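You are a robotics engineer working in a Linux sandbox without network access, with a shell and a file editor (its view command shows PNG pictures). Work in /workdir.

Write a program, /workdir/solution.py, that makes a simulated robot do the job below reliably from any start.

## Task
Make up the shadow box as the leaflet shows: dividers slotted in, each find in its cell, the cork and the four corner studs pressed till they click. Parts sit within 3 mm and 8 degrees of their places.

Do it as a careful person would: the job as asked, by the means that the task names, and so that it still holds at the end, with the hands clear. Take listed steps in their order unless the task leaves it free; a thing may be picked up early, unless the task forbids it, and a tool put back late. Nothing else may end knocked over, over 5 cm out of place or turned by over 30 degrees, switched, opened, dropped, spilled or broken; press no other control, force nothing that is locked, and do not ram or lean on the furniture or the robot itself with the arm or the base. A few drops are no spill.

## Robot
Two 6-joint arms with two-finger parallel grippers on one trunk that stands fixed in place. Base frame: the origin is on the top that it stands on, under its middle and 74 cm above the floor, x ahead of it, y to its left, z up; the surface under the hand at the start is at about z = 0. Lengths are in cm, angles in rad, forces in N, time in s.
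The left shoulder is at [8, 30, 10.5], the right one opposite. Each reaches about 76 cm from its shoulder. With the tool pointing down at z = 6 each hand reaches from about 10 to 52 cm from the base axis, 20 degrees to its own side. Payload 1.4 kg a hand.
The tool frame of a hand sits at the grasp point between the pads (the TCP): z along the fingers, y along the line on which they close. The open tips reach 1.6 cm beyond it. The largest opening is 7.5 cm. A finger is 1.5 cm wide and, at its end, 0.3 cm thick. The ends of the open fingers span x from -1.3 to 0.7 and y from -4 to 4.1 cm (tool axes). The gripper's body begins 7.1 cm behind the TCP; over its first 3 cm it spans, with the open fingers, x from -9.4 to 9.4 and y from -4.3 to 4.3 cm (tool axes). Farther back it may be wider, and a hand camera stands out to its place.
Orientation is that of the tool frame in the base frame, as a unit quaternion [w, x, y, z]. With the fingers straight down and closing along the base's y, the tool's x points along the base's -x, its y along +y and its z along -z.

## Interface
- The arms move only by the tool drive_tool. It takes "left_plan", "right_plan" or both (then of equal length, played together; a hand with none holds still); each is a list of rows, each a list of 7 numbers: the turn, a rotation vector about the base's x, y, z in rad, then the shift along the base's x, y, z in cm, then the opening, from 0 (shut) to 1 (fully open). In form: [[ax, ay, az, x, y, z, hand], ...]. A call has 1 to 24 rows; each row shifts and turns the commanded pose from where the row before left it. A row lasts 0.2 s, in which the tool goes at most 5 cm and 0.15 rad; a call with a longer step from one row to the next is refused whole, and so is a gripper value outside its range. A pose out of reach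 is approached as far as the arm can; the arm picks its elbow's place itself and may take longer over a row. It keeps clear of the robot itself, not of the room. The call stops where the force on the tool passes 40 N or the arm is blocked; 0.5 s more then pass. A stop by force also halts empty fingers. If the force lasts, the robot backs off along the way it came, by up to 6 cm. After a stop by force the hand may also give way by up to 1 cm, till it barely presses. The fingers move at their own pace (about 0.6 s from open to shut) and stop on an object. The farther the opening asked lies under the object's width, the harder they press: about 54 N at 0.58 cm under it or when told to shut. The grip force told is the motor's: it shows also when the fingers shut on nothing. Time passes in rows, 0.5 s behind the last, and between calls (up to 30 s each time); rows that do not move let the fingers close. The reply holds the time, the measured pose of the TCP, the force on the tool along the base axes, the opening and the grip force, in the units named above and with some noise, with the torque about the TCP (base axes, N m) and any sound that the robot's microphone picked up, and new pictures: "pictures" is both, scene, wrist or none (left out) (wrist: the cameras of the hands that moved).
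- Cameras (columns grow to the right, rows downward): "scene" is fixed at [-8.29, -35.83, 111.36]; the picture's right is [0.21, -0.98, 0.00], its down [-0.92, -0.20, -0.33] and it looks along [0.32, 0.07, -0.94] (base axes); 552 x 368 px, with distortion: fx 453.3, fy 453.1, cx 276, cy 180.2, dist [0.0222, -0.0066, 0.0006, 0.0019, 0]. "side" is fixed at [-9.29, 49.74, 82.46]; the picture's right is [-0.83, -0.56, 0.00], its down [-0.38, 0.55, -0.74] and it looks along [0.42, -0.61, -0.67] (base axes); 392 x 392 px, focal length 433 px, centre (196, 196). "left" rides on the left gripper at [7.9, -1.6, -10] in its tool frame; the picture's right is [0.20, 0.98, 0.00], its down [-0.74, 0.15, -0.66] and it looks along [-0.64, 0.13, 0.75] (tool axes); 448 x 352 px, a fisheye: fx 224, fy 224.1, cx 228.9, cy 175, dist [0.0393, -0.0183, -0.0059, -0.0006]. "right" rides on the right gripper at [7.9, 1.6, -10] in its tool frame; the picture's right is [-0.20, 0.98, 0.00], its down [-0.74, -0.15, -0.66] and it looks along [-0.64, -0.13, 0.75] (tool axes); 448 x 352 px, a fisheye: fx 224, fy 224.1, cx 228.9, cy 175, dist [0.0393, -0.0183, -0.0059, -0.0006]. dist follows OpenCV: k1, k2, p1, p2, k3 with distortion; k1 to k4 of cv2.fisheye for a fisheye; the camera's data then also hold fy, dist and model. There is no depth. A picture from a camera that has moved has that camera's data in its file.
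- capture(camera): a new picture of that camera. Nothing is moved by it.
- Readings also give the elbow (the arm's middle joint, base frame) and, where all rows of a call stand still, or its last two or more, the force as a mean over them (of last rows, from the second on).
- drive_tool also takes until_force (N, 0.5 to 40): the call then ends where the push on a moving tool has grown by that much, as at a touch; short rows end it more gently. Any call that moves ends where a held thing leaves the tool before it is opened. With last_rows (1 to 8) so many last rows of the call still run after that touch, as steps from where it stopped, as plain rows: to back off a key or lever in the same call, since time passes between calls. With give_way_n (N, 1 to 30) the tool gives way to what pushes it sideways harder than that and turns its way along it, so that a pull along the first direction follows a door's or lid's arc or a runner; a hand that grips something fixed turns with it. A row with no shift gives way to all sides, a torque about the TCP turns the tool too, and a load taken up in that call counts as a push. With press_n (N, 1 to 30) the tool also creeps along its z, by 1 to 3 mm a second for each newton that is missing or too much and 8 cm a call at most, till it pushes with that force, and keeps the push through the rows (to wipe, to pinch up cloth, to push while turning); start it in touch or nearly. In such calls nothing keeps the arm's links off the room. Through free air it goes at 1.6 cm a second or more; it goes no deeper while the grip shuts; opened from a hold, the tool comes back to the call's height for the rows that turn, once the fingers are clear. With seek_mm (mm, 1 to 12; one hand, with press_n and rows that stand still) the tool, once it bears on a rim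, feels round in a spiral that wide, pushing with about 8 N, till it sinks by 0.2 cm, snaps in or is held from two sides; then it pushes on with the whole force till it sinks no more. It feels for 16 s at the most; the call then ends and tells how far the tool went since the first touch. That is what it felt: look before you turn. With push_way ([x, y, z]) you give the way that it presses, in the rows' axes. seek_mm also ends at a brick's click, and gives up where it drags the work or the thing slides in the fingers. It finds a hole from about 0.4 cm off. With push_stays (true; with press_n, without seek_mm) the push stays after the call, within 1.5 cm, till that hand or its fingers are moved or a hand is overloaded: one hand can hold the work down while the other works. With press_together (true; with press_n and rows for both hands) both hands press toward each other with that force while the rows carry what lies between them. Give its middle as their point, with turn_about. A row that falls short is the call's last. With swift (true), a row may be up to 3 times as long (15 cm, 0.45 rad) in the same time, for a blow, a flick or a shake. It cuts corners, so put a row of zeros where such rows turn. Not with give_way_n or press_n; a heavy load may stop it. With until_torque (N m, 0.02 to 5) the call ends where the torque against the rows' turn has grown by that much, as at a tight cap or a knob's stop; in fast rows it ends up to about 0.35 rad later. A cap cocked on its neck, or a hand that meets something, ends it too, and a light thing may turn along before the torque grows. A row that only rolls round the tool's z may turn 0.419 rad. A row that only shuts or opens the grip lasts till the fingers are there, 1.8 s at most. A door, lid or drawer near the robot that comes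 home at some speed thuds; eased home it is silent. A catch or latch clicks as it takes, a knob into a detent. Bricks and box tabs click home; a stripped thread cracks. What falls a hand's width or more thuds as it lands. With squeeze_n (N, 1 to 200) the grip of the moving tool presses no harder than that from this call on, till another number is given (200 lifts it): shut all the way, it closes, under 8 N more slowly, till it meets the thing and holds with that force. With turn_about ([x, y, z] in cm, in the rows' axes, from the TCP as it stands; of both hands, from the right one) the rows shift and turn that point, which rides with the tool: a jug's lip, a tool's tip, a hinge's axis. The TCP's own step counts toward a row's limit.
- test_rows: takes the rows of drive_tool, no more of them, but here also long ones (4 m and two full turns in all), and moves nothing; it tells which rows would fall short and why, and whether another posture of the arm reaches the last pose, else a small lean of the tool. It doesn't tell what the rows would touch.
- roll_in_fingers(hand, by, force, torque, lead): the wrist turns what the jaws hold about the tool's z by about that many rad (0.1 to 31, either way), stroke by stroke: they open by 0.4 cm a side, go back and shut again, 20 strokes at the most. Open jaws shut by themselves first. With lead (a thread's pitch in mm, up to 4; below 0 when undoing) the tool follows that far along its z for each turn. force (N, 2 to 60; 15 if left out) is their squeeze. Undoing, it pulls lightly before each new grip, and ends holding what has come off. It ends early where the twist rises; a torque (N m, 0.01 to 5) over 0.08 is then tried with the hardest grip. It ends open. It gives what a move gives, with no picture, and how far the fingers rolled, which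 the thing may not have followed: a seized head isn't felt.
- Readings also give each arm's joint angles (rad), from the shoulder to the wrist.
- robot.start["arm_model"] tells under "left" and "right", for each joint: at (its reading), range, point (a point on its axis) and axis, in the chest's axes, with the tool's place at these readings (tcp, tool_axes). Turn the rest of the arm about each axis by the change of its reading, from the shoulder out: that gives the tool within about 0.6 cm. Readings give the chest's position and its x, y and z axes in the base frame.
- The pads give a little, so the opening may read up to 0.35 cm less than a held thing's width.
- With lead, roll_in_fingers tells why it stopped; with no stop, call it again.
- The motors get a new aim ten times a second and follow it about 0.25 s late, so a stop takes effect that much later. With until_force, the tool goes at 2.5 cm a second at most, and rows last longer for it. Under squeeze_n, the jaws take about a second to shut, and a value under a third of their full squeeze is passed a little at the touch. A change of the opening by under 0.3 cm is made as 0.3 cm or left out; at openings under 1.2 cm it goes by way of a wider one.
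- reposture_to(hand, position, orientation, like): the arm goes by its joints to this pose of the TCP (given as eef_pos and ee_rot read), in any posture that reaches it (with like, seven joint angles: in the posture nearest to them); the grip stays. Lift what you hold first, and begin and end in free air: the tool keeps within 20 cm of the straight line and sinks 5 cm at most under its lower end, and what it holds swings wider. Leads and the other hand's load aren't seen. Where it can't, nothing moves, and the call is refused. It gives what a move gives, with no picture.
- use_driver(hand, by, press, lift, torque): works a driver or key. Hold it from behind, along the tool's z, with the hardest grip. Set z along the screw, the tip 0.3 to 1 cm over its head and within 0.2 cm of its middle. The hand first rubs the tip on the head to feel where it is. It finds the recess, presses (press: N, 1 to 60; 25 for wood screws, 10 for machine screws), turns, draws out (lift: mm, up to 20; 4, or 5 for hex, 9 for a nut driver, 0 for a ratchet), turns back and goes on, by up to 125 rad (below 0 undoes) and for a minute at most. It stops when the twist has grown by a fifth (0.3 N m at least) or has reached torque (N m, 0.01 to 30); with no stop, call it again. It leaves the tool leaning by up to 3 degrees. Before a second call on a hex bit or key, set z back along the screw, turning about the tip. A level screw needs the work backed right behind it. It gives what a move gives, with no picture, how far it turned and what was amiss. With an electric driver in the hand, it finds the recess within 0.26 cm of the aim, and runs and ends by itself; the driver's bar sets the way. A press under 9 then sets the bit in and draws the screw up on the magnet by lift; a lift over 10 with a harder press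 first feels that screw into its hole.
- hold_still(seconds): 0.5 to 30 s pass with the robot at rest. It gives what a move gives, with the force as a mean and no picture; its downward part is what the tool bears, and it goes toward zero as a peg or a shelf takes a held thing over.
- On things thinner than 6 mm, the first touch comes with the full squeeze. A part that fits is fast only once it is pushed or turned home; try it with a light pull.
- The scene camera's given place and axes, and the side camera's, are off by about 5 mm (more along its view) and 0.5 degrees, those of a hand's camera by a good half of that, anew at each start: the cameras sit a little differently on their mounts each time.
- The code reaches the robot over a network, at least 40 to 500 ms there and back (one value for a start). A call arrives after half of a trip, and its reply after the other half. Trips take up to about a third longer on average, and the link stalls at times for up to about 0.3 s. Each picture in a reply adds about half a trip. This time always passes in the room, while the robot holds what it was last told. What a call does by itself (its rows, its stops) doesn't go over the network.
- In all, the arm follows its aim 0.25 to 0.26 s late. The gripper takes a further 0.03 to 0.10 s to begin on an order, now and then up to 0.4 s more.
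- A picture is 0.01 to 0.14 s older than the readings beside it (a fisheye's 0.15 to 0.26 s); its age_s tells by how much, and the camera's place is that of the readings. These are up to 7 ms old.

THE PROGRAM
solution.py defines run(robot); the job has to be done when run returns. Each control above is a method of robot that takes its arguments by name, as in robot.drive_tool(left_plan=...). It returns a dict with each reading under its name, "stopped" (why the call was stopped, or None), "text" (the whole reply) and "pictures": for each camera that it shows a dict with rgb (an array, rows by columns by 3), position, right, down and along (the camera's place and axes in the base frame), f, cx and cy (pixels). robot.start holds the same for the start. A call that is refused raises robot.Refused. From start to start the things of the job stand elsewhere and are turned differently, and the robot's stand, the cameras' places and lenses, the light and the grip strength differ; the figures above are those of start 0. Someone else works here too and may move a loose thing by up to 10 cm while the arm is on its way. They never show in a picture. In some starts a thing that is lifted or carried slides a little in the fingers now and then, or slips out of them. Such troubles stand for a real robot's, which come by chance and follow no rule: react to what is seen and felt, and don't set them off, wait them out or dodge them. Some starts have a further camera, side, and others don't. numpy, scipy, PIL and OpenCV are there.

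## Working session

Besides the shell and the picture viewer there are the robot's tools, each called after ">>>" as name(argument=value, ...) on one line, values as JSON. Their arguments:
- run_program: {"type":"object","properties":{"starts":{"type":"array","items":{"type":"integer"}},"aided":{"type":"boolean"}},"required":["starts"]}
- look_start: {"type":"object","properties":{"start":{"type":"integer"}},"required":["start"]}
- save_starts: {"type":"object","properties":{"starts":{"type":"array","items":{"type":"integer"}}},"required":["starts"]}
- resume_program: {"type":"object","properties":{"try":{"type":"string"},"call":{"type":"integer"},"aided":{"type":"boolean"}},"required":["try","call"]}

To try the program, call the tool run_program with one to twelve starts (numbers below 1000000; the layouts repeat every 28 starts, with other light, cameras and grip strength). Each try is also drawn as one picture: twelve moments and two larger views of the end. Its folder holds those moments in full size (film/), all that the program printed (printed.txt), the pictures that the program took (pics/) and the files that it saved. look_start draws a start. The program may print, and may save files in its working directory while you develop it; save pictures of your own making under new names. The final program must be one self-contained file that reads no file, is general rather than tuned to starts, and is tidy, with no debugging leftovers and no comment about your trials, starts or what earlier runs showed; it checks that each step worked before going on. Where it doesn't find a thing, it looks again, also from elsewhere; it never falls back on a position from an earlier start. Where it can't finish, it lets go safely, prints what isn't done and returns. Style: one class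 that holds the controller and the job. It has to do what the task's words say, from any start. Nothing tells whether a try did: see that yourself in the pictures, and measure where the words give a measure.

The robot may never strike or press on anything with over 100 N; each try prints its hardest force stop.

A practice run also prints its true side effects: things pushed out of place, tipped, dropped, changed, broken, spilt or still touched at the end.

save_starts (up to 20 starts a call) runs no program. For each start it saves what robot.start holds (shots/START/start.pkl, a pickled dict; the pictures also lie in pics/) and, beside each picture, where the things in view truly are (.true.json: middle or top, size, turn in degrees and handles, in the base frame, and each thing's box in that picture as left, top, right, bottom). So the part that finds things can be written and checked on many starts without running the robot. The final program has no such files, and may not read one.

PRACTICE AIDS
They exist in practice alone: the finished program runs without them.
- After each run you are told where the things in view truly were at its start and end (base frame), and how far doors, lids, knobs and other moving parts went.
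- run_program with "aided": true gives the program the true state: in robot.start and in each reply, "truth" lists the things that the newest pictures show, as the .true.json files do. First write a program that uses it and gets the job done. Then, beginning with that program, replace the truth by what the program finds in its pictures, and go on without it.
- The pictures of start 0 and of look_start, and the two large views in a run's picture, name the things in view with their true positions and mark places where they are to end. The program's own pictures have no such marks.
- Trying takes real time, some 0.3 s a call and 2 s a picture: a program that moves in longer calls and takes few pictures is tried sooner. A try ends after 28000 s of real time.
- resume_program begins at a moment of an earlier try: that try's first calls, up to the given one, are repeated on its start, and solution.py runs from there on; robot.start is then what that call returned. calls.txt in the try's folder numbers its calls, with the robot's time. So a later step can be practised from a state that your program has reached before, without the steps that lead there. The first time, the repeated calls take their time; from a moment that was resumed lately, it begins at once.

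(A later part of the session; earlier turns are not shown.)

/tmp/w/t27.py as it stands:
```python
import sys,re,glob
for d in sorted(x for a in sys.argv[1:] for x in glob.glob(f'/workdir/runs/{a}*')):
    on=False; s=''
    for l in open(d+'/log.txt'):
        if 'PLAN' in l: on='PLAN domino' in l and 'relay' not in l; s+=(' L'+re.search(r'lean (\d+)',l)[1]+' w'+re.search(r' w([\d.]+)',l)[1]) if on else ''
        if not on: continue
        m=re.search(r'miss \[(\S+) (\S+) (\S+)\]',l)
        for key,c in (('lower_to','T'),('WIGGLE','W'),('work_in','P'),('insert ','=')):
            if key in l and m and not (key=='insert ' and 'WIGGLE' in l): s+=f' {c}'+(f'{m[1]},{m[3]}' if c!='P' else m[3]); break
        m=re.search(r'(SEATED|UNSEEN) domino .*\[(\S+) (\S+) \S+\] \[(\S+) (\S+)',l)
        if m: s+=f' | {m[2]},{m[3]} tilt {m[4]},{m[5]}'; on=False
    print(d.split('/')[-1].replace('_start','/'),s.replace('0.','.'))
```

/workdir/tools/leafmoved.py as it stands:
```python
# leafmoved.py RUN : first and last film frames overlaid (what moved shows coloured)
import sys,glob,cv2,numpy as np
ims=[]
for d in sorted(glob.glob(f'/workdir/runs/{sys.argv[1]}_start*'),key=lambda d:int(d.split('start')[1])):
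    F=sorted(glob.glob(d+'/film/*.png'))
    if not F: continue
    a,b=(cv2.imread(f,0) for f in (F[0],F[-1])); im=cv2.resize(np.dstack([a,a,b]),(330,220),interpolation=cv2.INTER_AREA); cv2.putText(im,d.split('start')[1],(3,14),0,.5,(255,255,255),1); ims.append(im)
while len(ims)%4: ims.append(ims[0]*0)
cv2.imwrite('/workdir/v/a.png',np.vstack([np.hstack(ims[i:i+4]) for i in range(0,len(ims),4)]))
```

>>> run_program(starts=[217,227,216,218,226,228,229,230,231,232,233,234])

```text
start 217: the program ran to its end; ended at 945 s after 475 calls; force stops 0; side effects: none; picture: runs/036_start217/film.png
truly, at the start (base frame, cm): shadow box middle [27.8, 20.3, 2.1], turned -88.0 degrees; red spool middle [16.3, 24.7, 1.4], turned -31.0 degrees; teal spool middle [14.6, -12.8, 1.4], turned 109.0 degrees; tiny bottle middle [16.4, 0.5, 1.6], turned -56.0 degrees; large cog middle [53.3, -10.6, 0.4], turned -89.0 degrees; small cog middle [29.4, -11.6, 0.4], turned -156.0 degrees; large disc bead middle [8.0, -14.6, 0.4], turned -109.0 degrees; small disc bead middle [30.2, -5.8, 0.4], turned -107.0 degrees; domino middle [24.1, 2.4, 0.5], turned 133.0 degrees; resin mask middle [42.2, -10.3, 0.5], turned -90.0 degrees; thimble middle [38.9, 20.4, 1.1], turned 144.0 degrees; long divider middle [21.5, 48.3, 1.8], turned -90.0 degrees; short divider middle [26.0, 48.3, 1.8], turned -90.0 degrees; short divider middle [30.5, 48.3, 1.8], turned -90.0 degrees; short divider middle [35.0, 48.3, 1.8], turned -90.0 degrees; cork middle [40.2, 14.7, 0.7], turned 22.0 degrees
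truly, at the end (base frame, cm): shadow box middle [27.8, 20.3, 2.1], turned -88.0 degrees; red spool middle [30.6, 29.5, 2.0], turned -76.0 degrees; teal spool middle [25.0, 11.2, 2.0], turned -84.0 degrees; tiny bottle middle [31.0, 17.5, 2.2], turned -69.0 degrees; large cog middle [31.3, 11.4, 2.6], turned -61.0 degrees; small cog middle [31.4, 11.5, 3.4], turned -159.0 degrees; large disc bead middle [24.3, 29.2, 2.6], turned -135.0 degrees; small disc bead middle [24.3, 29.2, 3.4], turned 60.0 degrees; domino middle [24.5, 23.2, 2.7], turned -87.0 degrees; resin mask middle [30.9, 23.5, 2.9], turned -88.0 degrees; thimble middle [24.7, 17.2, 2.7], turned 160.0 degrees; long divider middle [27.8, 20.4, 1.9], turned 92.0 degrees; short divider middle [28.1, 14.4, 1.9], turned -178.0 degrees; short divider middle [27.8, 20.4, 1.9], turned -178.0 degrees; short divider middle [27.6, 26.3, 1.9], turned -178.0 degrees; cork middle [31.0, 17.5, 3.9], turned 39.0 degrees
missing 0 [] unseen [] loose []

start 227: the program ran to its end; ended at 1022 s after 509 calls; force stops 0; side effects: none; picture: runs/036_start227/film.png
truly, at the start (base frame, cm): shadow box middle [27.6, 14.9, 2.1], turned -90.0 degrees; red spool middle [15.5, -5.3, 1.4], turned 179.0 degrees; teal spool middle [36.4, -21.3, 1.4], turned -14.0 degrees; tiny bottle middle [16.0, 9.9, 1.6], turned 37.0 degrees; large cog middle [27.7, -16.5, 0.4], turned -53.0 degrees; small cog middle [8.7, 4.5, 0.4], turned 60.0 degrees; large disc bead middle [31.5, -3.1, 0.4], turned -15.0 degrees; small disc bead middle [14.3, -13.4, 0.4], turned 54.0 degrees; domino middle [5.7, -7.2, 0.5], turned -176.0 degrees; resin mask middle [37.3, -9.8, 0.5], turned 54.0 degrees; thimble middle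 [50.2, -6.9, 1.1], turned 161.0 degrees; long divider middle [22.9, 43.4, 1.8], turned -86.0 degrees; short divider middle [26.0, 43.3, 1.8], turned -90.0 degrees; short divider middle [30.5, 43.3, 1.8], turned -90.0 degrees; short divider middle [35.0, 43.3, 1.8], turned -90.0 degrees; cork middle [19.3, -22.1, 0.7], turned 24.0 degrees
truly, at the end (base frame, cm): shadow box middle [27.6, 14.9, 2.1], turned -90.0 degrees; red spool middle [30.7, 24.0, 2.0], turned -106.0 degrees; teal spool middle [24.4, 5.9, 2.0], turned 29.0 degrees; tiny bottle middle [30.7, 12.0, 2.2], turned 9.0 degrees; large cog middle [30.7, 5.9, 2.6], turned -37.0 degrees; small cog middle [30.8, 6.0, 3.4], turned 19.0 degrees; large disc bead middle [24.4, 24.0, 2.6], turned 31.0 degrees; small disc bead middle [24.5, 24.0, 3.4], turned 43.0 degrees; domino middle [24.4, 18.0, 2.7], turned -90.0 degrees; resin mask middle [30.7, 18.0, 2.9], turned -90.0 degrees; thimble middle [24.4, 11.9, 2.7], turned 159.0 degrees; long divider middle [27.6, 15.0, 1.9], turned 90.0 degrees; short divider middle [27.6, 9.0, 1.9], turned -180.0 degrees; short divider middle [27.6, 15.0, 1.9], turned 180.0 degrees; short divider middle [27.6, 21.0, 1.9], turned 180.0 degrees; cork middle [30.7, 12.0, 3.9], turned -50.0 degrees
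missing 0 [] unseen [] loose []

start 216: the program ran to its end; ended at 1107 s after 572 calls; force stops 0; side effects: none; picture: runs/036_start216/film.png
truly, at the start (base frame, cm): shadow box middle [22.7, -13.4, 2.1], turned -90.0 degrees; red spool middle [12.9, -36.4, 1.4], turned 11.0 degrees; teal spool middle [41.2, -52.2, 1.4], turned 143.0 degrees; tiny bottle middle [37.2, -7.4, 1.6], turned -112.0 degrees; large cog middle [4.6, -17.1, 0.4], turned -90.0 degrees; small cog middle [34.5, -28.3, 0.4], turned 12.0 degrees; large disc bead middle [33.1, -39.1, 0.4], turned -67.0 degrees; small disc bead middle [40.6, -32.3, 0.4], turned -123.0 degrees; domino middle [0.7, -46.7, 0.5], turned 76.0 degrees; resin mask middle [21.1, -33.0, 0.5], turned -41.0 degrees; thimble middle [44.7, -46.5, 1.1], turned -39.0 degrees; long divider middle [16.5, 13.3, 1.8], turned -90.0 degrees; short divider middle [21.0, 13.3, 1.8], turned -90.0 degrees; short divider middle [25.5, 13.3, 1.8], turned -90.0 degrees; short divider middle [30.0, 13.3, 1.8], turned -90.0 degrees; cork middle [36.4, -32.6, 0.7], turned -121.0 degrees
truly, at the end (base frame, cm): shadow box middle [22.7, -13.4, 2.1], turned -90.0 degrees; red spool middle [25.9, -4.5, 2.0], turned 71.0 degrees; teal spool middle [19.5, -22.5, 2.0], turned 110.0 degrees; tiny bottle middle [25.9, -16.5, 2.2], turned -67.0 degrees; large cog middle [25.9, -22.5, 2.6], turned -166.0 degrees; small cog middle [25.8, -22.5, 3.4], turned 56.0 degrees; large disc bead middle [19.6, -4.4, 2.6], turned 41.0 degrees; small disc bead middle [19.6, -4.5, 3.4], turned -79.0 degrees; domino middle [19.6, -10.4, 2.7], turned 91.0 degrees; resin mask middle [25.8, -10.4, 2.9], turned -90.0 degrees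; thimble middle [19.5, -16.5, 2.7], turned 37.0 degrees; long divider middle [22.7, -13.4, 1.9], turned -90.0 degrees; short divider middle [22.8, -7.4, 1.9], turned 0.0 degrees; short divider middle [22.7, -19.5, 1.9], turned 180.0 degrees; short divider middle [22.7, -13.5, 1.9], turned 180.0 degrees; cork middle [25.9, -16.5, 3.9], turned -106.0 degrees
missing 0 [] unseen [] loose []

start 218: the program ran to its end; ended at 1023 s after 563 calls; force stops 0; side effects: none; picture: runs/036_start218/film.png
truly, at the start (base frame, cm): shadow box middle [26.8, 10.6, 2.1], turned -83.0 degrees; red spool middle [11.4, 7.0, 1.4], turned -118.0 degrees; teal spool middle [32.9, -36.4, 1.4], turned 57.0 degrees; tiny bottle middle [14.0, -11.3, 1.6], turned 66.0 degrees; large cog middle [6.1, -16.3, 0.4], turned 26.0 degrees; small cog middle [8.6, -2.3, 0.4], turned -68.0 degrees; large disc bead middle [39.5, -12.3, 0.4], turned -75.0 degrees; small disc bead middle [38.9, -5.5, 0.4], turned -48.0 degrees; domino middle [28.5, -17.7, 0.5], turned -109.0 degrees; resin mask middle [51.1, -17.7, 0.5], turned -22.0 degrees; thimble middle [39.7, 28.3, 1.1], turned -112.0 degrees; long divider middle [22.7, 38.3, 1.8], turned -92.0 degrees; short divider middle [26.0, 38.3, 1.8], turned -90.0 degrees; short divider middle [30.5, 38.3, 1.8], turned -90.0 degrees; short divider middle [35.0, 38.3, 1.8], turned -90.0 degrees; cork middle [19.0, -28.6, 0.7], turned 74.0 degrees
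truly, at the end (base frame, cm): shadow box middle [26.8, 10.6, 2.1], turned -83.0 degrees; red spool middle [28.9, 19.9, 2.0], turned -36.0 degrees; teal spool middle [24.8, 1.2, 2.0], turned 79.0 degrees; tiny bottle middle [30.4, 7.9, 2.2], turned -17.0 degrees; large cog middle [31.0, 1.9, 2.6], turned -83.0 degrees; small cog middle [31.0, 2.0, 3.4], turned -9.0 degrees; large disc bead middle [22.7, 19.1, 2.6], turned -8.0 degrees; small disc bead middle [22.7, 19.1, 3.4], turned -9.0 degrees; domino middle [23.4, 13.1, 2.7], turned -83.0 degrees; resin mask middle [29.6, 13.9, 2.9], turned -84.0 degrees; thimble middle [24.1, 7.2, 2.7], turned -152.0 degrees; long divider middle [26.9, 10.6, 1.9], turned 97.0 degrees; short divider middle [27.5, 4.6, 1.9], turned -173.0 degrees; short divider middle [26.8, 10.6, 1.9], turned -173.0 degrees; short divider middle [26.2, 16.5, 1.9], turned -173.0 degrees; cork middle [30.4, 7.9, 3.9], turned 171.0 degrees
missing 0 [] unseen [] loose []

start 226: the program ran to its end; ended at 1020 s after 520 calls; force stops 0; side effects: none; picture: runs/036_start226/film.png
truly, at the start (base frame, cm): shadow box middle [28.7, 10.5, 2.1], turned -92.0 degrees; red spool middle [26.5, -32.5, 1.4], turned -137.0 degrees; teal spool middle [50.0, -23.4, 1.4], turned -62.0 degrees; tiny bottle middle [39.7, 2.9, 1.6], turned 103.0 degrees; large cog middle [37.4, -7.5, 0.4], turned 106.0 degrees; small cog middle [40.4, 16.3, 0.4], turned -178.0 degrees; large disc bead middle [31.4, -26.9, 0.4], turned -2.0 degrees; small disc bead middle [30.2, -12.0, 0.4], turned 65.0 degrees; domino middle [5.0, -8.3, 0.5], turned 33.0 degrees; resin mask middle [12.8, -19.1, 0.5], turned -108.0 degrees; thimble middle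 [15.3, -1.9, 1.1], turned -98.0 degrees; long divider middle [21.5, 38.3, 1.8], turned -90.0 degrees; short divider middle [26.0, 38.3, 1.8], turned -90.0 degrees; short divider middle [30.5, 38.3, 1.8], turned -90.0 degrees; short divider middle [35.0, 38.3, 1.8], turned -90.0 degrees; cork middle [36.4, -23.9, 0.7], turned -25.0 degrees
truly, at the end (base frame, cm): shadow box middle [28.7, 10.4, 2.1], turned -92.0 degrees; red spool middle [32.1, 19.4, 2.0], turned -34.0 degrees; teal spool middle [25.3, 1.5, 2.0], turned -59.0 degrees; tiny bottle middle [31.8, 7.3, 2.2], turned -13.0 degrees; large cog middle [31.6, 1.3, 2.6], turned 115.0 degrees; small cog middle [31.6, 1.4, 3.4], turned 84.0 degrees; large disc bead middle [25.8, 19.5, 2.6], turned 73.0 degrees; small disc bead middle [25.9, 19.5, 3.4], turned 21.0 degrees; domino middle [25.7, 13.5, 2.7], turned -92.0 degrees; resin mask middle [31.9, 13.4, 2.9], turned -92.0 degrees; thimble middle [25.4, 7.6, 2.7], turned -44.0 degrees; long divider middle [28.7, 10.4, 1.9], turned 88.0 degrees; short divider middle [28.5, 4.5, 1.9], turned 178.0 degrees; short divider middle [28.7, 10.5, 1.9], turned 178.0 degrees; short divider middle [28.9, 16.5, 1.9], turned 178.0 degrees; cork middle [31.8, 7.3, 3.9], turned 6.0 degrees
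missing 0 [] unseen [] loose []

start 228: the program ran to its end; ended at 1490 s after 709 calls; force stops 0; side effects: none; picture: runs/036_start228/film.png
truly, at the start (base frame, cm): shadow box middle [21.3, -3.1, 2.1], turned 168.0 degrees; red spool middle [29.1, -34.9, 1.4], turned 165.0 degrees; teal spool middle [34.4, -38.1, 1.4], turned 19.0 degrees; tiny bottle middle [39.1, -40.8, 1.6], turned 62.0 degrees; large cog middle [33.8, -22.4, 0.4], turned 108.0 degrees; small cog middle [0.0, -36.8, 0.4], turned 82.0 degrees; large disc bead middle [26.1, -28.0, 0.4], turned 65.0 degrees; small disc bead middle [31.1, -44.5, 0.4], turned 128.0 degrees; domino middle [1.5, -14.5, 0.5], turned 55.0 degrees; resin mask middle [11.8, -21.2, 0.5], turned 14.0 degrees; thimble middle [23.8, -43.2, 1.1], turned 135.0 degrees; long divider middle [16.5, 23.3, 1.8], turned -90.0 degrees; short divider middle [21.0, 23.3, 1.8], turned -90.0 degrees; short divider middle [25.5, 23.3, 1.8], turned -90.0 degrees; short divider middle [30.0, 23.3, 1.8], turned -90.0 degrees; cork middle [22.7, -48.5, 0.7], turned 8.0 degrees
truly, at the end (base frame, cm): shadow box middle [21.3, -3.1, 2.1], turned 168.0 degrees; red spool middle [29.5, -8.0, 2.0], turned -102.0 degrees; teal spool middle [13.2, 1.9, 2.0], turned 125.0 degrees; tiny bottle middle [17.8, -5.5, 2.2], turned 107.0 degrees; large cog middle [11.9, -4.4, 2.6], turned -141.0 degrees; small cog middle [11.9, -4.3, 3.4], turned -119.0 degrees; large disc bead middle [30.8, -1.9, 2.6], turned 52.0 degrees; small disc bead middle [30.8, -1.8, 3.4], turned -170.0 degrees; domino middle [24.9, -0.6, 2.7], turned 168.0 degrees; resin mask middle [23.6, -6.8, 2.9], turned 168.0 degrees; thimble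 middle [19.1, 0.6, 2.7], turned -118.0 degrees; long divider middle [21.3, -3.1, 1.9], turned 168.0 degrees; short divider middle [21.3, -3.1, 1.9], turned -102.0 degrees; short divider middle [15.4, -1.8, 1.9], turned -102.0 degrees; short divider middle [27.2, -4.3, 1.9], turned -102.0 degrees; cork middle [17.8, -5.5, 3.9], turned 144.0 degrees
missing 0 [] unseen [] loose []

start 229: the program ran to its end; ended at 924 s after 504 calls; force stops 0; side effects: none; picture: runs/036_start229/film.png
truly, at the start (base frame, cm): shadow box middle [27.2, 6.8, 2.1], turned -178.0 degrees; red spool middle [28.2, -12.7, 1.4], turned 13.0 degrees; teal spool middle [13.3, -42.0, 1.4], turned 62.0 degrees; tiny bottle middle [53.0, -41.5, 1.6], turned -32.0 degrees; large cog middle [28.4, -33.9, 0.4], turned 122.0 degrees; small cog middle [29.7, -6.8, 0.4], turned -56.0 degrees; large disc bead middle [39.9, -18.0, 0.4], turned 34.0 degrees; small disc bead middle [19.4, -4.9, 0.4], turned -59.0 degrees; domino middle [38.7, -28.3, 0.5], turned -64.0 degrees; resin mask middle [5.9, -9.5, 0.5], turned 22.0 degrees; thimble middle [15.4, -31.4, 1.1], turned 170.0 degrees; long divider middle [21.5, 28.3, 1.8], turned -90.0 degrees; short divider middle [26.0, 28.3, 1.8], turned -90.0 degrees; short divider middle [30.5, 28.3, 1.8], turned -90.0 degrees; short divider middle [35.0, 28.3, 1.8], turned -90.0 degrees; cork middle [34.1, -11.3, 0.7], turned 51.0 degrees
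truly, at the end (base frame, cm): shadow box middle [27.2, 6.8, 2.1], turned -178.0 degrees; red spool middle [36.4, 4.0, 2.0], turned 13.0 degrees; teal spool middle [18.1, 9.6, 2.0], turned 165.0 degrees; tiny bottle middle [24.4, 3.6, 2.2], turned 88.0 degrees; large cog middle [18.3, 3.3, 2.6], turned -178.0 degrees; small cog middle [18.4, 3.3, 3.4], turned 36.0 degrees; large disc bead middle [36.0, 10.3, 2.6], turned 64.0 degrees; small disc bead middle [36.0, 10.4, 3.4], turned -13.0 degrees; domino middle [30.0, 10.2, 2.7], turned 3.0 degrees; resin mask middle [30.4, 3.9, 2.9], turned -178.0 degrees; thimble middle [24.1, 9.9, 2.7], turned 66.0 degrees; long divider middle [27.2, 6.9, 1.9], turned 3.0 degrees; short divider middle [27.2, 6.9, 1.9], turned -88.0 degrees; short divider middle [21.2, 6.5, 1.9], turned -87.0 degrees; short divider middle [33.1, 7.1, 1.9], turned -88.0 degrees; cork middle [24.4, 3.6, 3.9], turned 126.0 degrees
missing 0 [] unseen [] loose []

start 230: the program ran to its end; ended at 948 s after 503 calls; force stops 0; side effects: none; picture: runs/036_start230/film.png
truly, at the start (base frame, cm): shadow box middle [26.7, 13.8, 2.1], turned -87.0 degrees; red spool middle [41.5, -5.6, 1.4], turned 55.0 degrees; teal spool middle [38.5, 5.6, 1.4], turned 151.0 degrees; tiny bottle middle [25.4, -19.7, 1.6], turned 15.0 degrees; large cog middle [33.6, -17.0, 0.4], turned 167.0 degrees; small cog middle [27.3, -25.1, 0.4], turned -169.0 degrees; large disc bead middle [6.9, 5.6, 0.4], turned 78.0 degrees; small disc bead middle [12.3, -20.3, 0.4], turned 12.0 degrees; domino middle [23.8, -9.9, 0.5], turned 157.0 degrees; resin mask middle [35.0, -8.9, 0.5], turned -34.0 degrees; thimble middle [15.8, 6.6, 1.1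], turned -57.0 degrees; long divider middle [21.5, 43.3, 1.8], turned -90.0 degrees; short divider middle [26.0, 43.3, 1.8], turned -90.0 degrees; short divider middle [30.5, 43.3, 1.8], turned -90.0 degrees; short divider middle [35.0, 43.3, 1.8], turned -90.0 degrees; cork middle [41.7, 21.8, 0.7], turned 79.0 degrees
truly, at the end (base frame, cm): shadow box middle [26.7, 13.8, 2.1], turned -87.0 degrees; red spool middle [29.2, 23.0, 2.0], turned 88.0 degrees; teal spool middle [24.0, 4.7, 2.0], turned 123.0 degrees; tiny bottle middle [30.0, 11.0, 2.2], turned 111.0 degrees; large cog middle [30.3, 4.9, 2.6], turned -163.0 degrees; small cog middle [30.3, 4.9, 3.4], turned -49.0 degrees; large disc bead middle [23.0, 22.6, 2.6], turned 96.0 degrees; small disc bead middle [23.0, 22.6, 3.4], turned 31.0 degrees; domino middle [23.4, 16.7, 2.7], turned -87.0 degrees; resin mask middle [29.6, 17.0, 2.9], turned -87.0 degrees; thimble middle [23.8, 10.6, 2.7], turned -69.0 degrees; long divider middle [26.7, 13.8, 1.9], turned 93.0 degrees; short divider middle [27.0, 7.8, 1.9], turned -177.0 degrees; short divider middle [26.7, 13.8, 1.9], turned -177.0 degrees; short divider middle [26.4, 19.8, 1.9], turned -177.0 degrees; cork middle [30.0, 11.0, 3.9], turned 141.0 degrees
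missing 0 [] unseen [] loose []

start 231: the program ran to its end; ended at 1002 s after 513 calls; force stops 0; side effects: none; picture: runs/036_start231/film.png
truly, at the start (base frame, cm): shadow box middle [28.0, -20.0, 2.1], turned -90.0 degrees; red spool middle [6.7, -45.7, 1.4], turned -161.0 degrees; teal spool middle [38.9, -43.8, 1.4], turned -140.0 degrees; tiny bottle middle [44.1, -20.3, 1.6], turned 162.0 degrees; large cog middle [17.5, -62.3, 0.4], turned 90.0 degrees; small cog middle [34.8, -37.5, 0.4], turned -108.0 degrees; large disc bead middle [35.0, -65.8, 0.4], turned -121.0 degrees; small disc bead middle [22.7, -44.8, 0.4], turned -12.0 degrees; domino middle [17.0, -21.3, 0.5], turned -159.0 degrees; resin mask middle [33.6, -55.2, 0.5], turned 0.0 degrees; thimble middle [20.1, -37.2, 1.1], turned 103.0 degrees; long divider middle [21.5, 8.3, 1.8], turned -90.0 degrees; short divider middle [26.0, 8.3, 1.8], turned -90.0 degrees; short divider middle [30.5, 8.3, 1.8], turned -90.0 degrees; short divider middle [35.0, 8.3, 1.8], turned -90.0 degrees; cork middle [42.1, -65.7, 0.7], turned 109.0 degrees
truly, at the end (base frame, cm): shadow box middle [28.0, -20.0, 2.1], turned -90.0 degrees; red spool middle [31.2, -11.0, 2.0], turned -36.0 degrees; teal spool middle [24.9, -29.0, 2.0], turned -123.0 degrees; tiny bottle middle [31.2, -23.0, 2.2], turned 179.0 degrees; large cog middle [31.1, -29.0, 2.6], turned 116.0 degrees; small cog middle [31.2, -29.0, 3.4], turned -52.0 degrees; large disc bead middle [24.8, -11.1, 2.6], turned -30.0 degrees; small disc bead middle [24.8, -11.0, 3.4], turned 79.0 degrees; domino middle [24.9, -17.0, 2.7], turned 90.0 degrees; resin mask middle [31.1, -17.0, 2.9], turned -90.0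 degrees; thimble middle [24.9, -23.0, 2.7], turned -177.0 degrees; long divider middle [28.0, -20.0, 1.9], turned -90.0 degrees; short divider middle [28.0, -26.0, 1.9], turned 180.0 degrees; short divider middle [28.0, -20.0, 1.9], turned -180.0 degrees; short divider middle [28.0, -14.0, 1.9], turned 180.0 degrees; cork middle [31.2, -23.0, 3.9], turned -175.0 degrees
missing 0 [] unseen [] loose []

start 232: the program ran to its end; ended at 1062 s after 525 calls; force stops 0; side effects: none; picture: runs/036_start232/film.png
truly, at the start (base frame, cm): shadow box middle [28.0, -10.0, 2.1], turned -90.0 degrees; red spool middle [42.1, -48.3, 1.4], turned 97.0 degrees; teal spool middle [39.2, -10.8, 1.4], turned 77.0 degrees; tiny bottle middle [13.0, -22.7, 1.6], turned 124.0 degrees; large cog middle [26.7, -27.4, 0.4], turned -25.0 degrees; small cog middle [17.7, -58.5, 0.4], turned 118.0 degrees; large disc bead middle [20.2, -28.9, 0.4], turned -174.0 degrees; small disc bead middle [25.2, -44.4, 0.4], turned 15.0 degrees; domino middle [14.3, -7.0, 0.5], turned 23.0 degrees; resin mask middle [35.5, -28.0, 0.5], turned -41.0 degrees; thimble middle [38.6, 2.4, 1.1], turned -109.0 degrees; long divider middle [21.5, 18.3, 1.8], turned -90.0 degrees; short divider middle [26.0, 18.3, 1.8], turned -90.0 degrees; short divider middle [30.5, 18.3, 1.8], turned -90.0 degrees; short divider middle [35.0, 18.3, 1.8], turned -90.0 degrees; cork middle [31.5, -36.4, 0.7], turned -133.0 degrees
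truly, at the end (base frame, cm): shadow box middle [28.0, -10.0, 2.1], turned -90.0 degrees; red spool middle [31.2, -1.0, 2.0], turned 154.0 degrees; teal spool middle [24.9, -19.0, 2.0], turned 72.0 degrees; tiny bottle middle [31.2, -13.0, 2.2], turned 122.0 degrees; large cog middle [31.1, -19.0, 2.6], turned 39.0 degrees; small cog middle [31.2, -19.0, 3.4], turned -161.0 degrees; large disc bead middle [24.9, -1.0, 2.6], turned -41.0 degrees; small disc bead middle [24.8, -0.9, 3.4], turned 118.0 degrees; domino middle [24.9, -7.0, 2.7], turned -90.0 degrees; resin mask middle [31.1, -7.0, 2.9], turned -90.0 degrees; thimble middle [24.8, -13.0, 2.7], turned -66.0 degrees; long divider middle [28.0, -10.0, 1.9], turned -90.0 degrees; short divider middle [28.0, -4.0, 1.9], turned 0.0 degrees; short divider middle [28.0, -10.0, 1.9], turned 0.0 degrees; short divider middle [28.0, -16.0, 1.9], turned 0.0 degrees; cork middle [31.2, -13.0, 3.9], turned -104.0 degrees
missing 0 [] unseen [] loose []

start 233: the program ran to its end; ended at 964 s after 541 calls; force stops 0; side effects: none; picture: runs/036_start233/film.png
truly, at the start (base frame, cm): shadow box middle [20.9, 9.0, 2.1], turned -17.0 degrees; red spool middle [21.8, -31.1, 1.4], turned 143.0 degrees; teal spool middle [39.1, -9.8, 1.4], turned -49.0 degrees; tiny bottle middle [41.1, 4.7, 1.6], turned -20.0 degrees; large cog middle [11.8, -14.8, 0.4], turned -74.0 degrees; small cog middle [35.0, -15.8, 0.4], turned -75.0 degrees; large disc bead middle [29.7, -16.7, 0.4], turned 20.0 degrees; small disc bead middle [43.8, -16.1, 0.4], turned 45.0 degrees; domino middle [42.7, -32.0, 0.5], turned -132.0 degrees; resin mask middle [30.1, -9.6, 0.5], turned 177.0 degrees; thimble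 middle [21.4, -4.6, 1.1], turned 6.0 degrees; long divider middle [23.3, 38.5, 1.8], turned -93.0 degrees; short divider middle [26.0, 38.3, 1.8], turned -90.0 degrees; short divider middle [30.5, 38.3, 1.8], turned -90.0 degrees; short divider middle [35.0, 38.3, 1.8], turned -90.0 degrees; cork middle [30.5, -29.0, 0.7], turned -151.0 degrees
truly, at the end (base frame, cm): shadow box middle [20.9, 9.0, 2.1], turned -17.0 degrees; red spool middle [13.3, 14.7, 2.0], turned -105.0 degrees; teal spool middle [28.5, 3.2, 2.0], turned -52.0 degrees; tiny bottle middle [24.8, 11.1, 2.2], turned -8.0 degrees; large cog middle [30.4, 9.4, 2.6], turned -17.0 degrees; small cog middle [30.5, 9.3, 3.4], turned -53.0 degrees; large disc bead middle [11.4, 8.6, 2.6], turned 105.0 degrees; small disc bead middle [11.4, 8.7, 3.4], turned 149.0 degrees; domino middle [17.1, 6.9, 2.7], turned -17.0 degrees; resin mask middle [19.0, 13.0, 2.9], turned -17.0 degrees; thimble middle [22.9, 5.0, 2.7], turned 16.0 degrees; long divider middle [20.9, 9.0, 1.9], turned 163.0 degrees; short divider middle [20.9, 9.0, 1.9], turned 73.0 degrees; short divider middle [15.2, 10.8, 1.9], turned 73.0 degrees; short divider middle [26.6, 7.2, 1.9], turned 73.0 degrees; cork middle [24.8, 11.1, 3.9], turned 160.0 degrees
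missing 0 [] unseen [] loose []

start 234: the program ran to its end; ended at 1002 s after 564 calls; force stops 0; side effects: none; picture: runs/036_start234/film.png
truly, at the start (base frame, cm): shadow box middle [27.8, -1.0, 2.1], turned -88.0 degrees; red spool middle [25.5, -18.8, 1.4], turned 42.0 degrees; teal spool middle [11.5, -38.2, 1.4], turned 143.0 degrees; tiny bottle middle [23.4, -24.5, 1.6], turned 38.0 degrees; large cog middle [12.5, -15.6, 0.4], turned -145.0 degrees; small cog middle [27.7, -35.0, 0.4], turned -80.0 degrees; large disc bead middle [39.3, -31.0, 0.4], turned -16.0 degrees; small disc bead middle [44.3, -24.7, 0.4], turned -90.0 degrees; domino middle [35.4, -42.6, 0.5], turned 144.0 degrees; resin mask middle [16.1, -27.8, 0.5], turned -1.0 degrees; thimble middle [31.5, -23.6, 1.1], turned 122.0 degrees; long divider middle [21.5, 28.3, 1.8], turned -90.0 degrees; short divider middle [26.0, 28.3, 1.8], turned -90.0 degrees; short divider middle [30.5, 28.3, 1.8], turned -90.0 degrees; short divider middle [35.0, 28.3, 1.8], turned -90.0 degrees; cork middle [48.1, -27.6, 0.7], turned 90.0 degrees
truly, at the end (base frame, cm): shadow box middle [27.8, -1.0, 2.1], turned -88.0 degrees; red spool middle [30.6, 8.1, 2.0], turned 74.0 degrees; teal spool middle [25.0, -10.1, 2.0], turned 146.0 degrees; tiny bottle middle [31.0, -3.8, 2.2], turned 115.0 degrees; large cog middle [31.3, -9.9, 2.6], turned -112.0 degrees; small cog middle [31.3, -9.9, 3.4], turned -13.0 degrees; large disc bead middle [24.3, 7.9, 2.6], turned 31.0 degrees; small disc bead middle [24.3, 7.9, 3.4], turned 47.0 degrees; domino middle [24.6, 1.9, 2.7], turned 92.0 degrees; resin mask middle [30.9, 2.1, 2.9], turned -88.0 degrees; thimble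 middle [24.8, -4.1, 2.7], turned 111.0 degrees; long divider middle [27.8, -0.9, 1.9], turned -88.0 degrees; short divider middle [27.6, 5.1, 1.9], turned 2.0 degrees; short divider middle [27.8, -0.9, 1.9], turned 2.0 degrees; short divider middle [28.0, -6.9, 1.9], turned 2.0 degrees; cork middle [31.0, -3.8, 3.9], turned -178.0 degrees
missing 0 [] unseen [] loose []
```

```bash
cd /workdir; cp -r src src_036; python tools/sum.py 036 2>&1 | cut -c1-200 | grep -v "| w$\|| slid$\|| w; taps1$\|| taps1$\|relay | SET_DOWN$\|| unseen$" ; python /tmp/w/t27.py 036; grep -c REGRIP runs/036_*/log.txt | grep -v ":0"; grep -h " table " runs/036_*/log.txt | awk '{print $NF}' | python -c "
import sys,numpy as np
L=[l.strip() for l in sys.stdin]; v=np.array([float(x) for x in L if x!='None'])
print(len(L),sum(x=='None' for x in L),np.percentile(v,[0,1,5,25,50,75,95,99,100]).round(2))"; python tools/leafmoved.py 036
```

```text
== 036_start216
 #75 short divider left lean 0 hold 1.5 cost 1.3 w0.4/2.4 lead 0 gap 7.6 from [21 13] to [23 -8] | w; w; taps1
 #199 red spool right lean 10  cost 10.7 w2.4/3.7 lead 0 gap 0.0 from [12 -37] to [26 -5] | 
 #371 domino right lean 0  cost 1.5 w2.2/4.2 lead 0 gap 3.7 from [-0 -47] to [19 -11] | SET_DOWN
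 #471 corner stud left lean 10  cost 1.6 w1.2/3.2 lead 0 gap 14.8 from [39 7] to [29 -1] | close False 0.0 40.9; pick False
 #484 corner stud left lean 10  cost 1.6 w1.2/3.2 lead 0 gap 16.9 from [38 7] to [29 -1] | LOOK_AGAIN; pick False
== 036_start217
   (+1 more)
== 036_start218
 #351 domino right lean 10  cost 2.1 w2.2/4.2 lead 0 gap 12.6 from [29 -18] to [24 13] | close False 0.0 42.1; pick False
 #363 domino right lean 10  cost 2.4 w2.2/4.2 lead 0 gap 13.7 from [29 -18] to [24 13] | LOOK_AGAIN; pick False
 #365 domino left lean 10  cost 1.6 w2.2/4.2 lead 0 gap 10.0 from [22 -13] to [24 13] | SET_DOWN; slid
== 036_start226
 #324 domino right lean 20  cost 2.8 w2.2/4.2 lead 0 gap 2.0 from [5 -9] to [25 14] | w; w
 #357 mask right lean 20  cost 5.1 w3.1/4.4 lead 0 gap 1.3 from [13 -19] to [11 0] relay | X:None ["right hand out of reach, approached as far as the arm ca; SET_DOWN
 #374 mask left lean 0  cost 1.6 w3.1/4.4 lead 0 gap 1.5 from [11 0] to [31 14] | X:stopped in row 5 (left hand): the held thing left the tool; the; deliver -> False; LOSE; LOOK_AGAIN
== 036_start227
 #48 long divider left lean 0 hold 1.5 cost 1.1 w0.4/2.4 lead 0 gap 11.4 from [23 44] to [28 15] | slid; w
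== 036_start228
 #100 short divider left lean 0 hold 1.5 cost 1.1 w0.4/2.4 lead 0 gap 6.1 from [21 23] to [21 -3] | slid; w; w; taps1
 #310 small cog right lean 30  cost 10.9 w2.2/3.5 lead 0 gap 0.7 from [-0 -37] to [12 -4] | X:None ["right hand out of reach, approached as far as the arm ca; X:None ["right hand out of reach, approac
 #321 small cog right lean 38  cost 14.6 w2.2/3.5 lead 0 gap 0.0 from [-1 -37] to [12 -4] | 
   (+1 more)
 #328 None | LOOK_EVERYWHERE; STOCK missing []
 #349 small cog right lean 30  cost 10.2 w2.2/3.5 lead 0 gap 0.8 from [-0 -37] to [12 -4] | X:None ["right hand out of reach, approached as far as the arm ca; X:None ["right hand out of reach, approac
 #359 small cog right lean 38  cost 14.8 w2.2/3.5 lead 0 gap 0.0 from [-1 -37] to [12 -4] | 
 #366 small cog right lean 30  cost 15.5 w2.2/3.5 lead 0 gap 0.3 from [-1 -37] to [12 -4] | X:None ["right hand out of reach, approached as far as the arm ca
 #407 domino left lean 20  cost 3.0 w2.2/3.5 lead 0 gap 1.0 from [2 -15] to [25 -1] | deliver -> False; SET_DOWN
 #454 mask right lean 20  cost 20.5 w4.5/6.5 lead 0 gap 12.6 from [39 -30] to [23 -56] relay | LOOK_AGAIN; pick False
 #460 None | LOOK_EVERYWHERE; STOCK missing []
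 #481 mask right lean 30  cost 24.5 w4.5/6.5 lead 0 gap 12.5 from [40 -30] to [15 -60] relay | LOOK_AGAIN; pick False
   (+2 more)
 #505 None | LOOK_EVERYWHERE; STOCK missing []
 #526 mask right lean 20  cost 20.7 w4.5/6.5 lead 0 gap 13.1 from [40 -27] to [21 -58] relay | LOOK_AGAIN; pick False
 #535 None | LOOK_EVERYWHERE; STOCK missing []
== 036_start229
 #106 short divider left lean 0 hold 1.5 cost 1.1 w0.4/2.4 lead 0 gap 9.7 from [28 28] to [28 6] | pick False
   (+1 more)
== 036_start230
 #144 bottle right lean 10  cost 1.9 w2.0/4.0 lead 0 gap 2.9 from [25 -20] to [30 11] | close False 0.09 0.0; pick False
 #157 bottle right lean 10  cost 1.9 w2.0/4.0 lead 0 gap 7.5 from [26 -20] to [30 11] | LOOK_AGAIN; pick False
== 036_start231
 #310 thimble right lean 0  cost 0.8 w1.8/3.8 lead 0 gap 5.5 from [21 -37] to [25 -23] | LOOK_AGAIN; pick False
== 036_start232
   (+1 more)
 #127 short divider left lean 20 hold 1.3 cost 2.7 w0.4/2.4 lead 0 gap 16.2 from [35 18] to [27 -16] | w; w; taps1
 #183 teal spool right lean 0  cost 1.3 w2.4/4.3 lead 0 gap 11.8 from [38 -12] to [24 -19] | LOOK_AGAIN; pick False
   (+1 more)
== 036_start233
== 036_start234
 #49 long divider left lean 0 hold 1.5 cost 1.6 w0.4/2.4 lead 0 gap 5.4 from [22 28] to [28 -1] | w; w; w; w; w; taps5
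036/216  L0 w2.2 T-.02,-.06 =.03,-.02 | .01,-.18 tilt -42,3 L0 w2.2 T-.01,-.00 =-.08,.17 | -.01,-.00 tilt 8,2
036/217  L0 w2.2 T-.01,.05 =-.02,.08 | .01,-.03 tilt 9,-3
036/218  L10 w2.2 L10 w2.2 L10 w2.2 T.03,-.08 =.05,-.04 | .02,-.20 tilt -34,10 L20 w2.2 T.08,.23 W-.06,.13 P.11 =-.06,.14 | .05,.02 tilt 11,5
036/226  L20 w2.2 T-.00,.14 W-.06,.14 P.10 T-.02,.16 W-.05,.15 P.08 =-.07,.19 | .03,.01 tilt 11,5
036/227  L0 w2.2 T-.01,-.02 =-.02,.03 | -.04,.02 tilt 22,1
036/228  L20 w2.2 L0 w2.2 T-.02,.05 =.03,.08 | -.02,-.02 tilt -22,-1
036/229  L10 w2.2 T-.02,.13 W-.09,.10 P.01 =-.03,.15 | .03,-.05 tilt -8,4
036/230  L10 w2.2 T-.01,.09 P.08 =-.04,.14 | -.05,.07 tilt 16,4
036/231  L0 w2.2 T-.04,.02 =-.05,.05 | .00,.04 tilt 7,3
036/232  L0 w2.2 T-.02,-.03 =-.03,.02 | .04,.02 tilt 6,1
036/233  L0 w2.2 T.01,-.05 =.01,-.00 | -.00,-.04 tilt 6,1
036/234  L0 w2.2 T-.00,.22 W.01,.21 P.18 =-.02,.26 | .04,.04 tilt 19,0
runs/036_start216/log.txt:1
runs/036_start218/log.txt:1
214 2 [-0.68 -0.52 -0.38 -0.2  -0.1   0.02  0.28  0.46  0.63]
```

View /workdir/v/a.png

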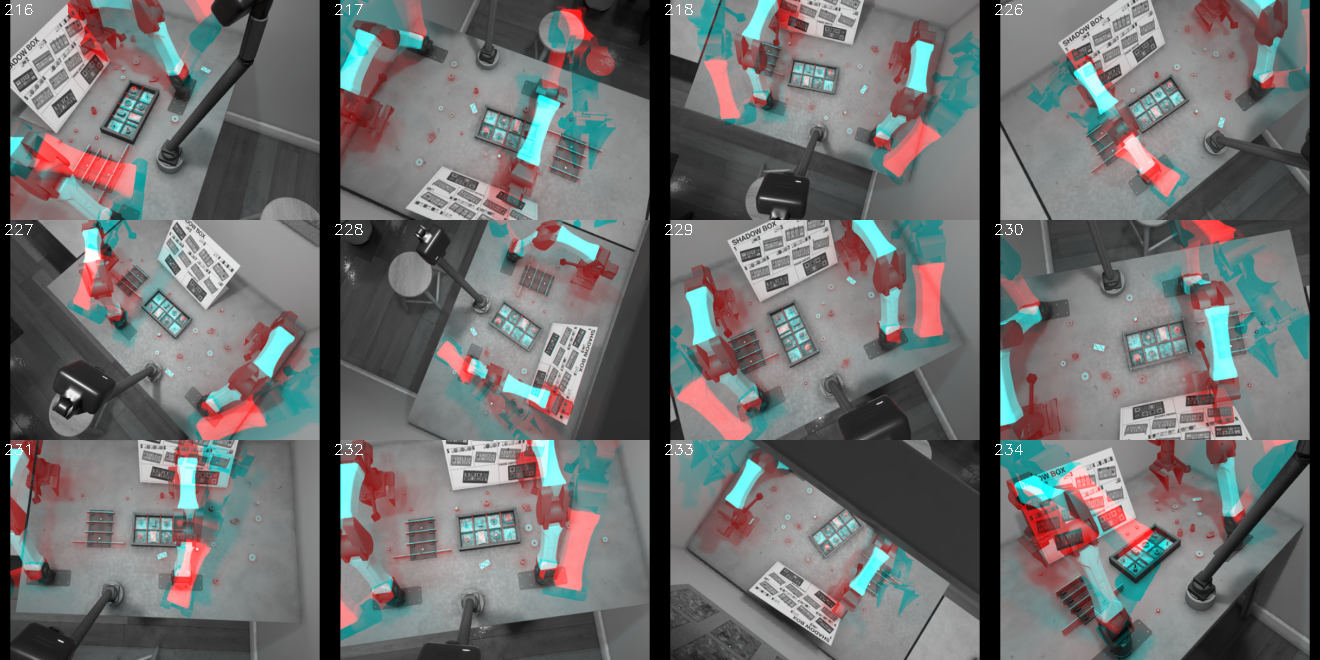

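```bash
cd /workdir; sed -n '/^#310 /,/^#372 /p;/^#454 /,/^#562 /p' runs/036_start228/log.txt | grep -v "glide\|box share\|held merit\|settle True" | cut -c1-175 | sed 's/hand out of reach, approached as far as the arm can//'; echo; sed -n '/^#374 .*PLAN/,/^#400 /p' runs/036_start226/log.txt | cut -c1-200 | head -30
```

```text
#310 t574 SEATED small bead rating 0.92 share 0.92 n 45 [-0.09 -0.13 0.02] [-23 19 0]
#310 t574 PLAN small cog right lean 30  cost 10.9 w2.2/3.5 lead 0 gap 0.7 from [-0 -37] to [12 -4] 
#317 t587  measure small cog 0.98 [-0.31 0.39 0.10 0.02]
#318 t588 drive False None ["right : row 1 (row 1: the arm would meet the robot's body; short by 3.0 cm and 0.017 rad)"]
#319 t588 drive False None ["right : row 1 (row 1: the arm would meet the robot's body; short by 4.1 cm and 0.017 rad)"]
#319 t588  settle False n 2 err [0.26 -0.18 4.01] 
#319 t588  table None
#321 t590 pick False
#321 t590 PLAN small cog right lean 38  cost 14.6 w2.2/3.5 lead 0 gap 0.0 from [-1 -37] to [12 -4] 
#321 t590 ANCHOR
#322 t592   anchor -> None 
#327 t592 PLAN small cog right lean 30  cost 15.3 w2.2/3.5 lead 0 gap 0.4 from [-1 -37] to [12 -4] 
#328 t592 PLAN None
#328 t592 SHOVE
#328 t592   shove -> False 
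#328 t592 MISTRUST
#328 t592   mistrust -> None 
#328 t592 LOOK_EVERYWHERE
#349 t638 STOCK missing []
#349 t638   look_everywhere -> None 
#349 t638 PLAN small cog right lean 30  cost 10.2 w2.2/3.5 lead 0 gap 0.8 from [-0 -37] to [12 -4] 
#355 t682  measure small cog 0.96 [-0.15 0.66 0.21 -0.01]
#356 t683 drive False None ["right : row 1 (row 1: the arm would meet the robot's body; short by 2.8 cm and 0.017 rad)"]
#357 t683 drive False None ["right : row 1 (row 1: the arm would meet the robot's body; short by 4.1 cm and 0.017 rad)"]
#357 t683  settle False n 2 err [0.25 -0.26 3.95] 
#357 t683  table None
#359 t685 pick False
#359 t685 PLAN small cog right lean 38  cost 14.8 w2.2/3.5 lead 0 gap 0.0 from [-1 -37] to [12 -4] 
#359 t685 ANCHOR
#360 t687   anchor -> None 
#366 t687 PLAN small cog right lean 30  cost 15.5 w2.2/3.5 lead 0 gap 0.3 from [-1 -37] to [12 -4] 
#368 t691  measure small cog 0.95 [-0.02 0.02 0.26 -0.02]
#370 t694  table 0.2
#372 t698  close True 2.18 20.8 [-0.09 -0.04 0.05]
#454 t844 SEATED domino rating 0.98 share 0.98 n 97 [-0.02 -0.02 0.02] [-22 -1 1]
#454 t844 PLAN mask right lean 20  cost 20.5 w4.5/6.5 lead 0 gap 12.6 from [39 -30] to [23 -56] relay
#456 t854  measure mask 0.26 [-0.67 0.18 -0.05 -0.03]
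#456 t854 LOOK_AGAIN
#460 t863   look_again -> None 
#460 t863 pick False
#460 t863 PLAN None
#460 t863 SHOVE
#460 t863   shove -> False 
#460 t863 MISTRUST
#460 t863   mistrust -> None 
#460 t863 LOOK_EVERYWHERE
#481 t919 STOCK missing []
#481 t919   look_everywhere -> None 
#481 t919 PLAN mask right lean 30  cost 24.5 w4.5/6.5 lead 0 gap 12.5 from [40 -30] to [15 -60] relay
#486 t954  measure mask 0.24 [-0.31 0.50 0.01 0.18]
#486 t954 LOOK_AGAIN
#491 t968   look_again -> None 
#491 t968 pick False
#491 t968 PLAN mask right lean 20  cost 30.7 w4.5/6.5 lead 0 gap 17.0 from [41 -9] to [23 -60] relay
#494 t1002  measure mask 0.17 [0.18 0.56 0.06 2.73]
#494 t1002 LOOK_AGAIN
#498 t1014   look_again -> None 
#498 t1014 pick False
#498 t1014 PLAN mask right lean 30  cost 30.6 w4.5/6.5 lead 0 gap 16.2 from [41 -9] to [23 -60] relay
#501 t1048  measure mask 0.22 [-0.75 1.89 0.10 -0.52]
#501 t1048 LOOK_AGAIN
#505 t1058   look_again -> None 
#505 t1058 pick False
#505 t1058 PLAN None
#505 t1058 SHOVE
#505 t1058   shove -> False 
#505 t1058 MISTRUST
#505 t1058   mistrust -> None 
#505 t1058 LOOK_EVERYWHERE
#526 t1109 STOCK missing []
#526 t1109   look_everywhere -> None 
#526 t1109 PLAN mask right lean 20  cost 20.7 w4.5/6.5 lead 0 gap 13.1 from [40 -27] to [21 -58] relay
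#531 t1140  measure mask 0.19 [0.86 -1.30 0.11 0.07]
#531 t1140 LOOK_AGAIN
#535 t1151   look_again -> None 
#535 t1151 pick False
#535 t1151 PLAN None
#535 t1151 SHOVE
#535 t1151   shove -> False 
#535 t1151 MISTRUST
#535 t1151   mistrust -> None 
#535 t1151 LOOK_EVERYWHERE
#556 t1206 STOCK missing []
#556 t1206   look_everywhere -> None 
#556 t1206 PLAN mask right lean 20  cost 6.8 w4.5/5.8 lead 0 gap 1.3 from [12 -22] to [21 -54] relay
#561 t1236  measure mask 0.75 [0.02 0.48 -0.16 -0.05]

#374 t745 PLAN mask left lean 0  cost 1.6 w3.1/4.4 lead 0 gap 1.5 from [11 0] to [31 14] 
#379 t758  measure mask 0.89 [0.10 0.24 0.24 -0.01]
#380 t761  settle True n 1 err [0.04 0.05 -0.07] 
#381 t763  glide feel_table  err [-0.01 0.04 0.56] F [1 -1 5] 
#381 t763  table 0.01
#383 t767  settle True n 2 err [0.03 0.02 -0.09] 
#384 t769  close True 2.98 20.6 [0.00 0.00 0.10]
#385 t770  glide rise  err [0.06 0.12 -0.63] F [-1 0 -1] 
#385 t770  held merit 0.81 [-0.02 0.02 -0.01] [12 -0 10]  
#385 t770 pick True
#387 t774 drive False stopped in row 5 (left hand): the held thing left the tool; the commanded pose is now the measured one ['stopped in row 5 (left hand): the held thing left the tool; the commanded
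#387 t774   deliver -> False 
#387 t774 LOSE
#388 t775  glide rise  err [0.01 0.02 -0.34] F [0 0 0] 
#389 t776 LOOK_AGAIN
#389 t776   look_again -> None 
#389 t776   lose -> None 
#389 t776 PLAN mask left lean 10  cost 1.5 w3.1/5.1 lead 0 gap 4.7 from [17 2] to [31 14] 
#389 t776 ANCHOR
#390 t778   anchor -> None 
#393 t781  measure mask 0.89 [0.07 -0.06 0.25 -0.01]
#394 t784  settle True n 1 err [0.01 -0.04 0.19] 
#395 t786  glide feel_table  err [-0.00 0.01 0.52] F [-0 2 4] 
#395 t786  table -0.03
#396 t788  settle True n 1 err [-0.02 0.02 -0.05] 
#397 t791  close True 2.95 20.6 [0.00 0.08 0.09]
#398 t792  glide rise  err [-0.00 0.11 -0.43] F [-1 1 0] 
#398 t792  held merit 0.76 [0.06 0.01 -0.02] [11 0 -0]  
#398 t792 pick True
#400 t795  box share 0.89 n 273 [-0.11 -0.06 -0.04] [-2 1 7]
```

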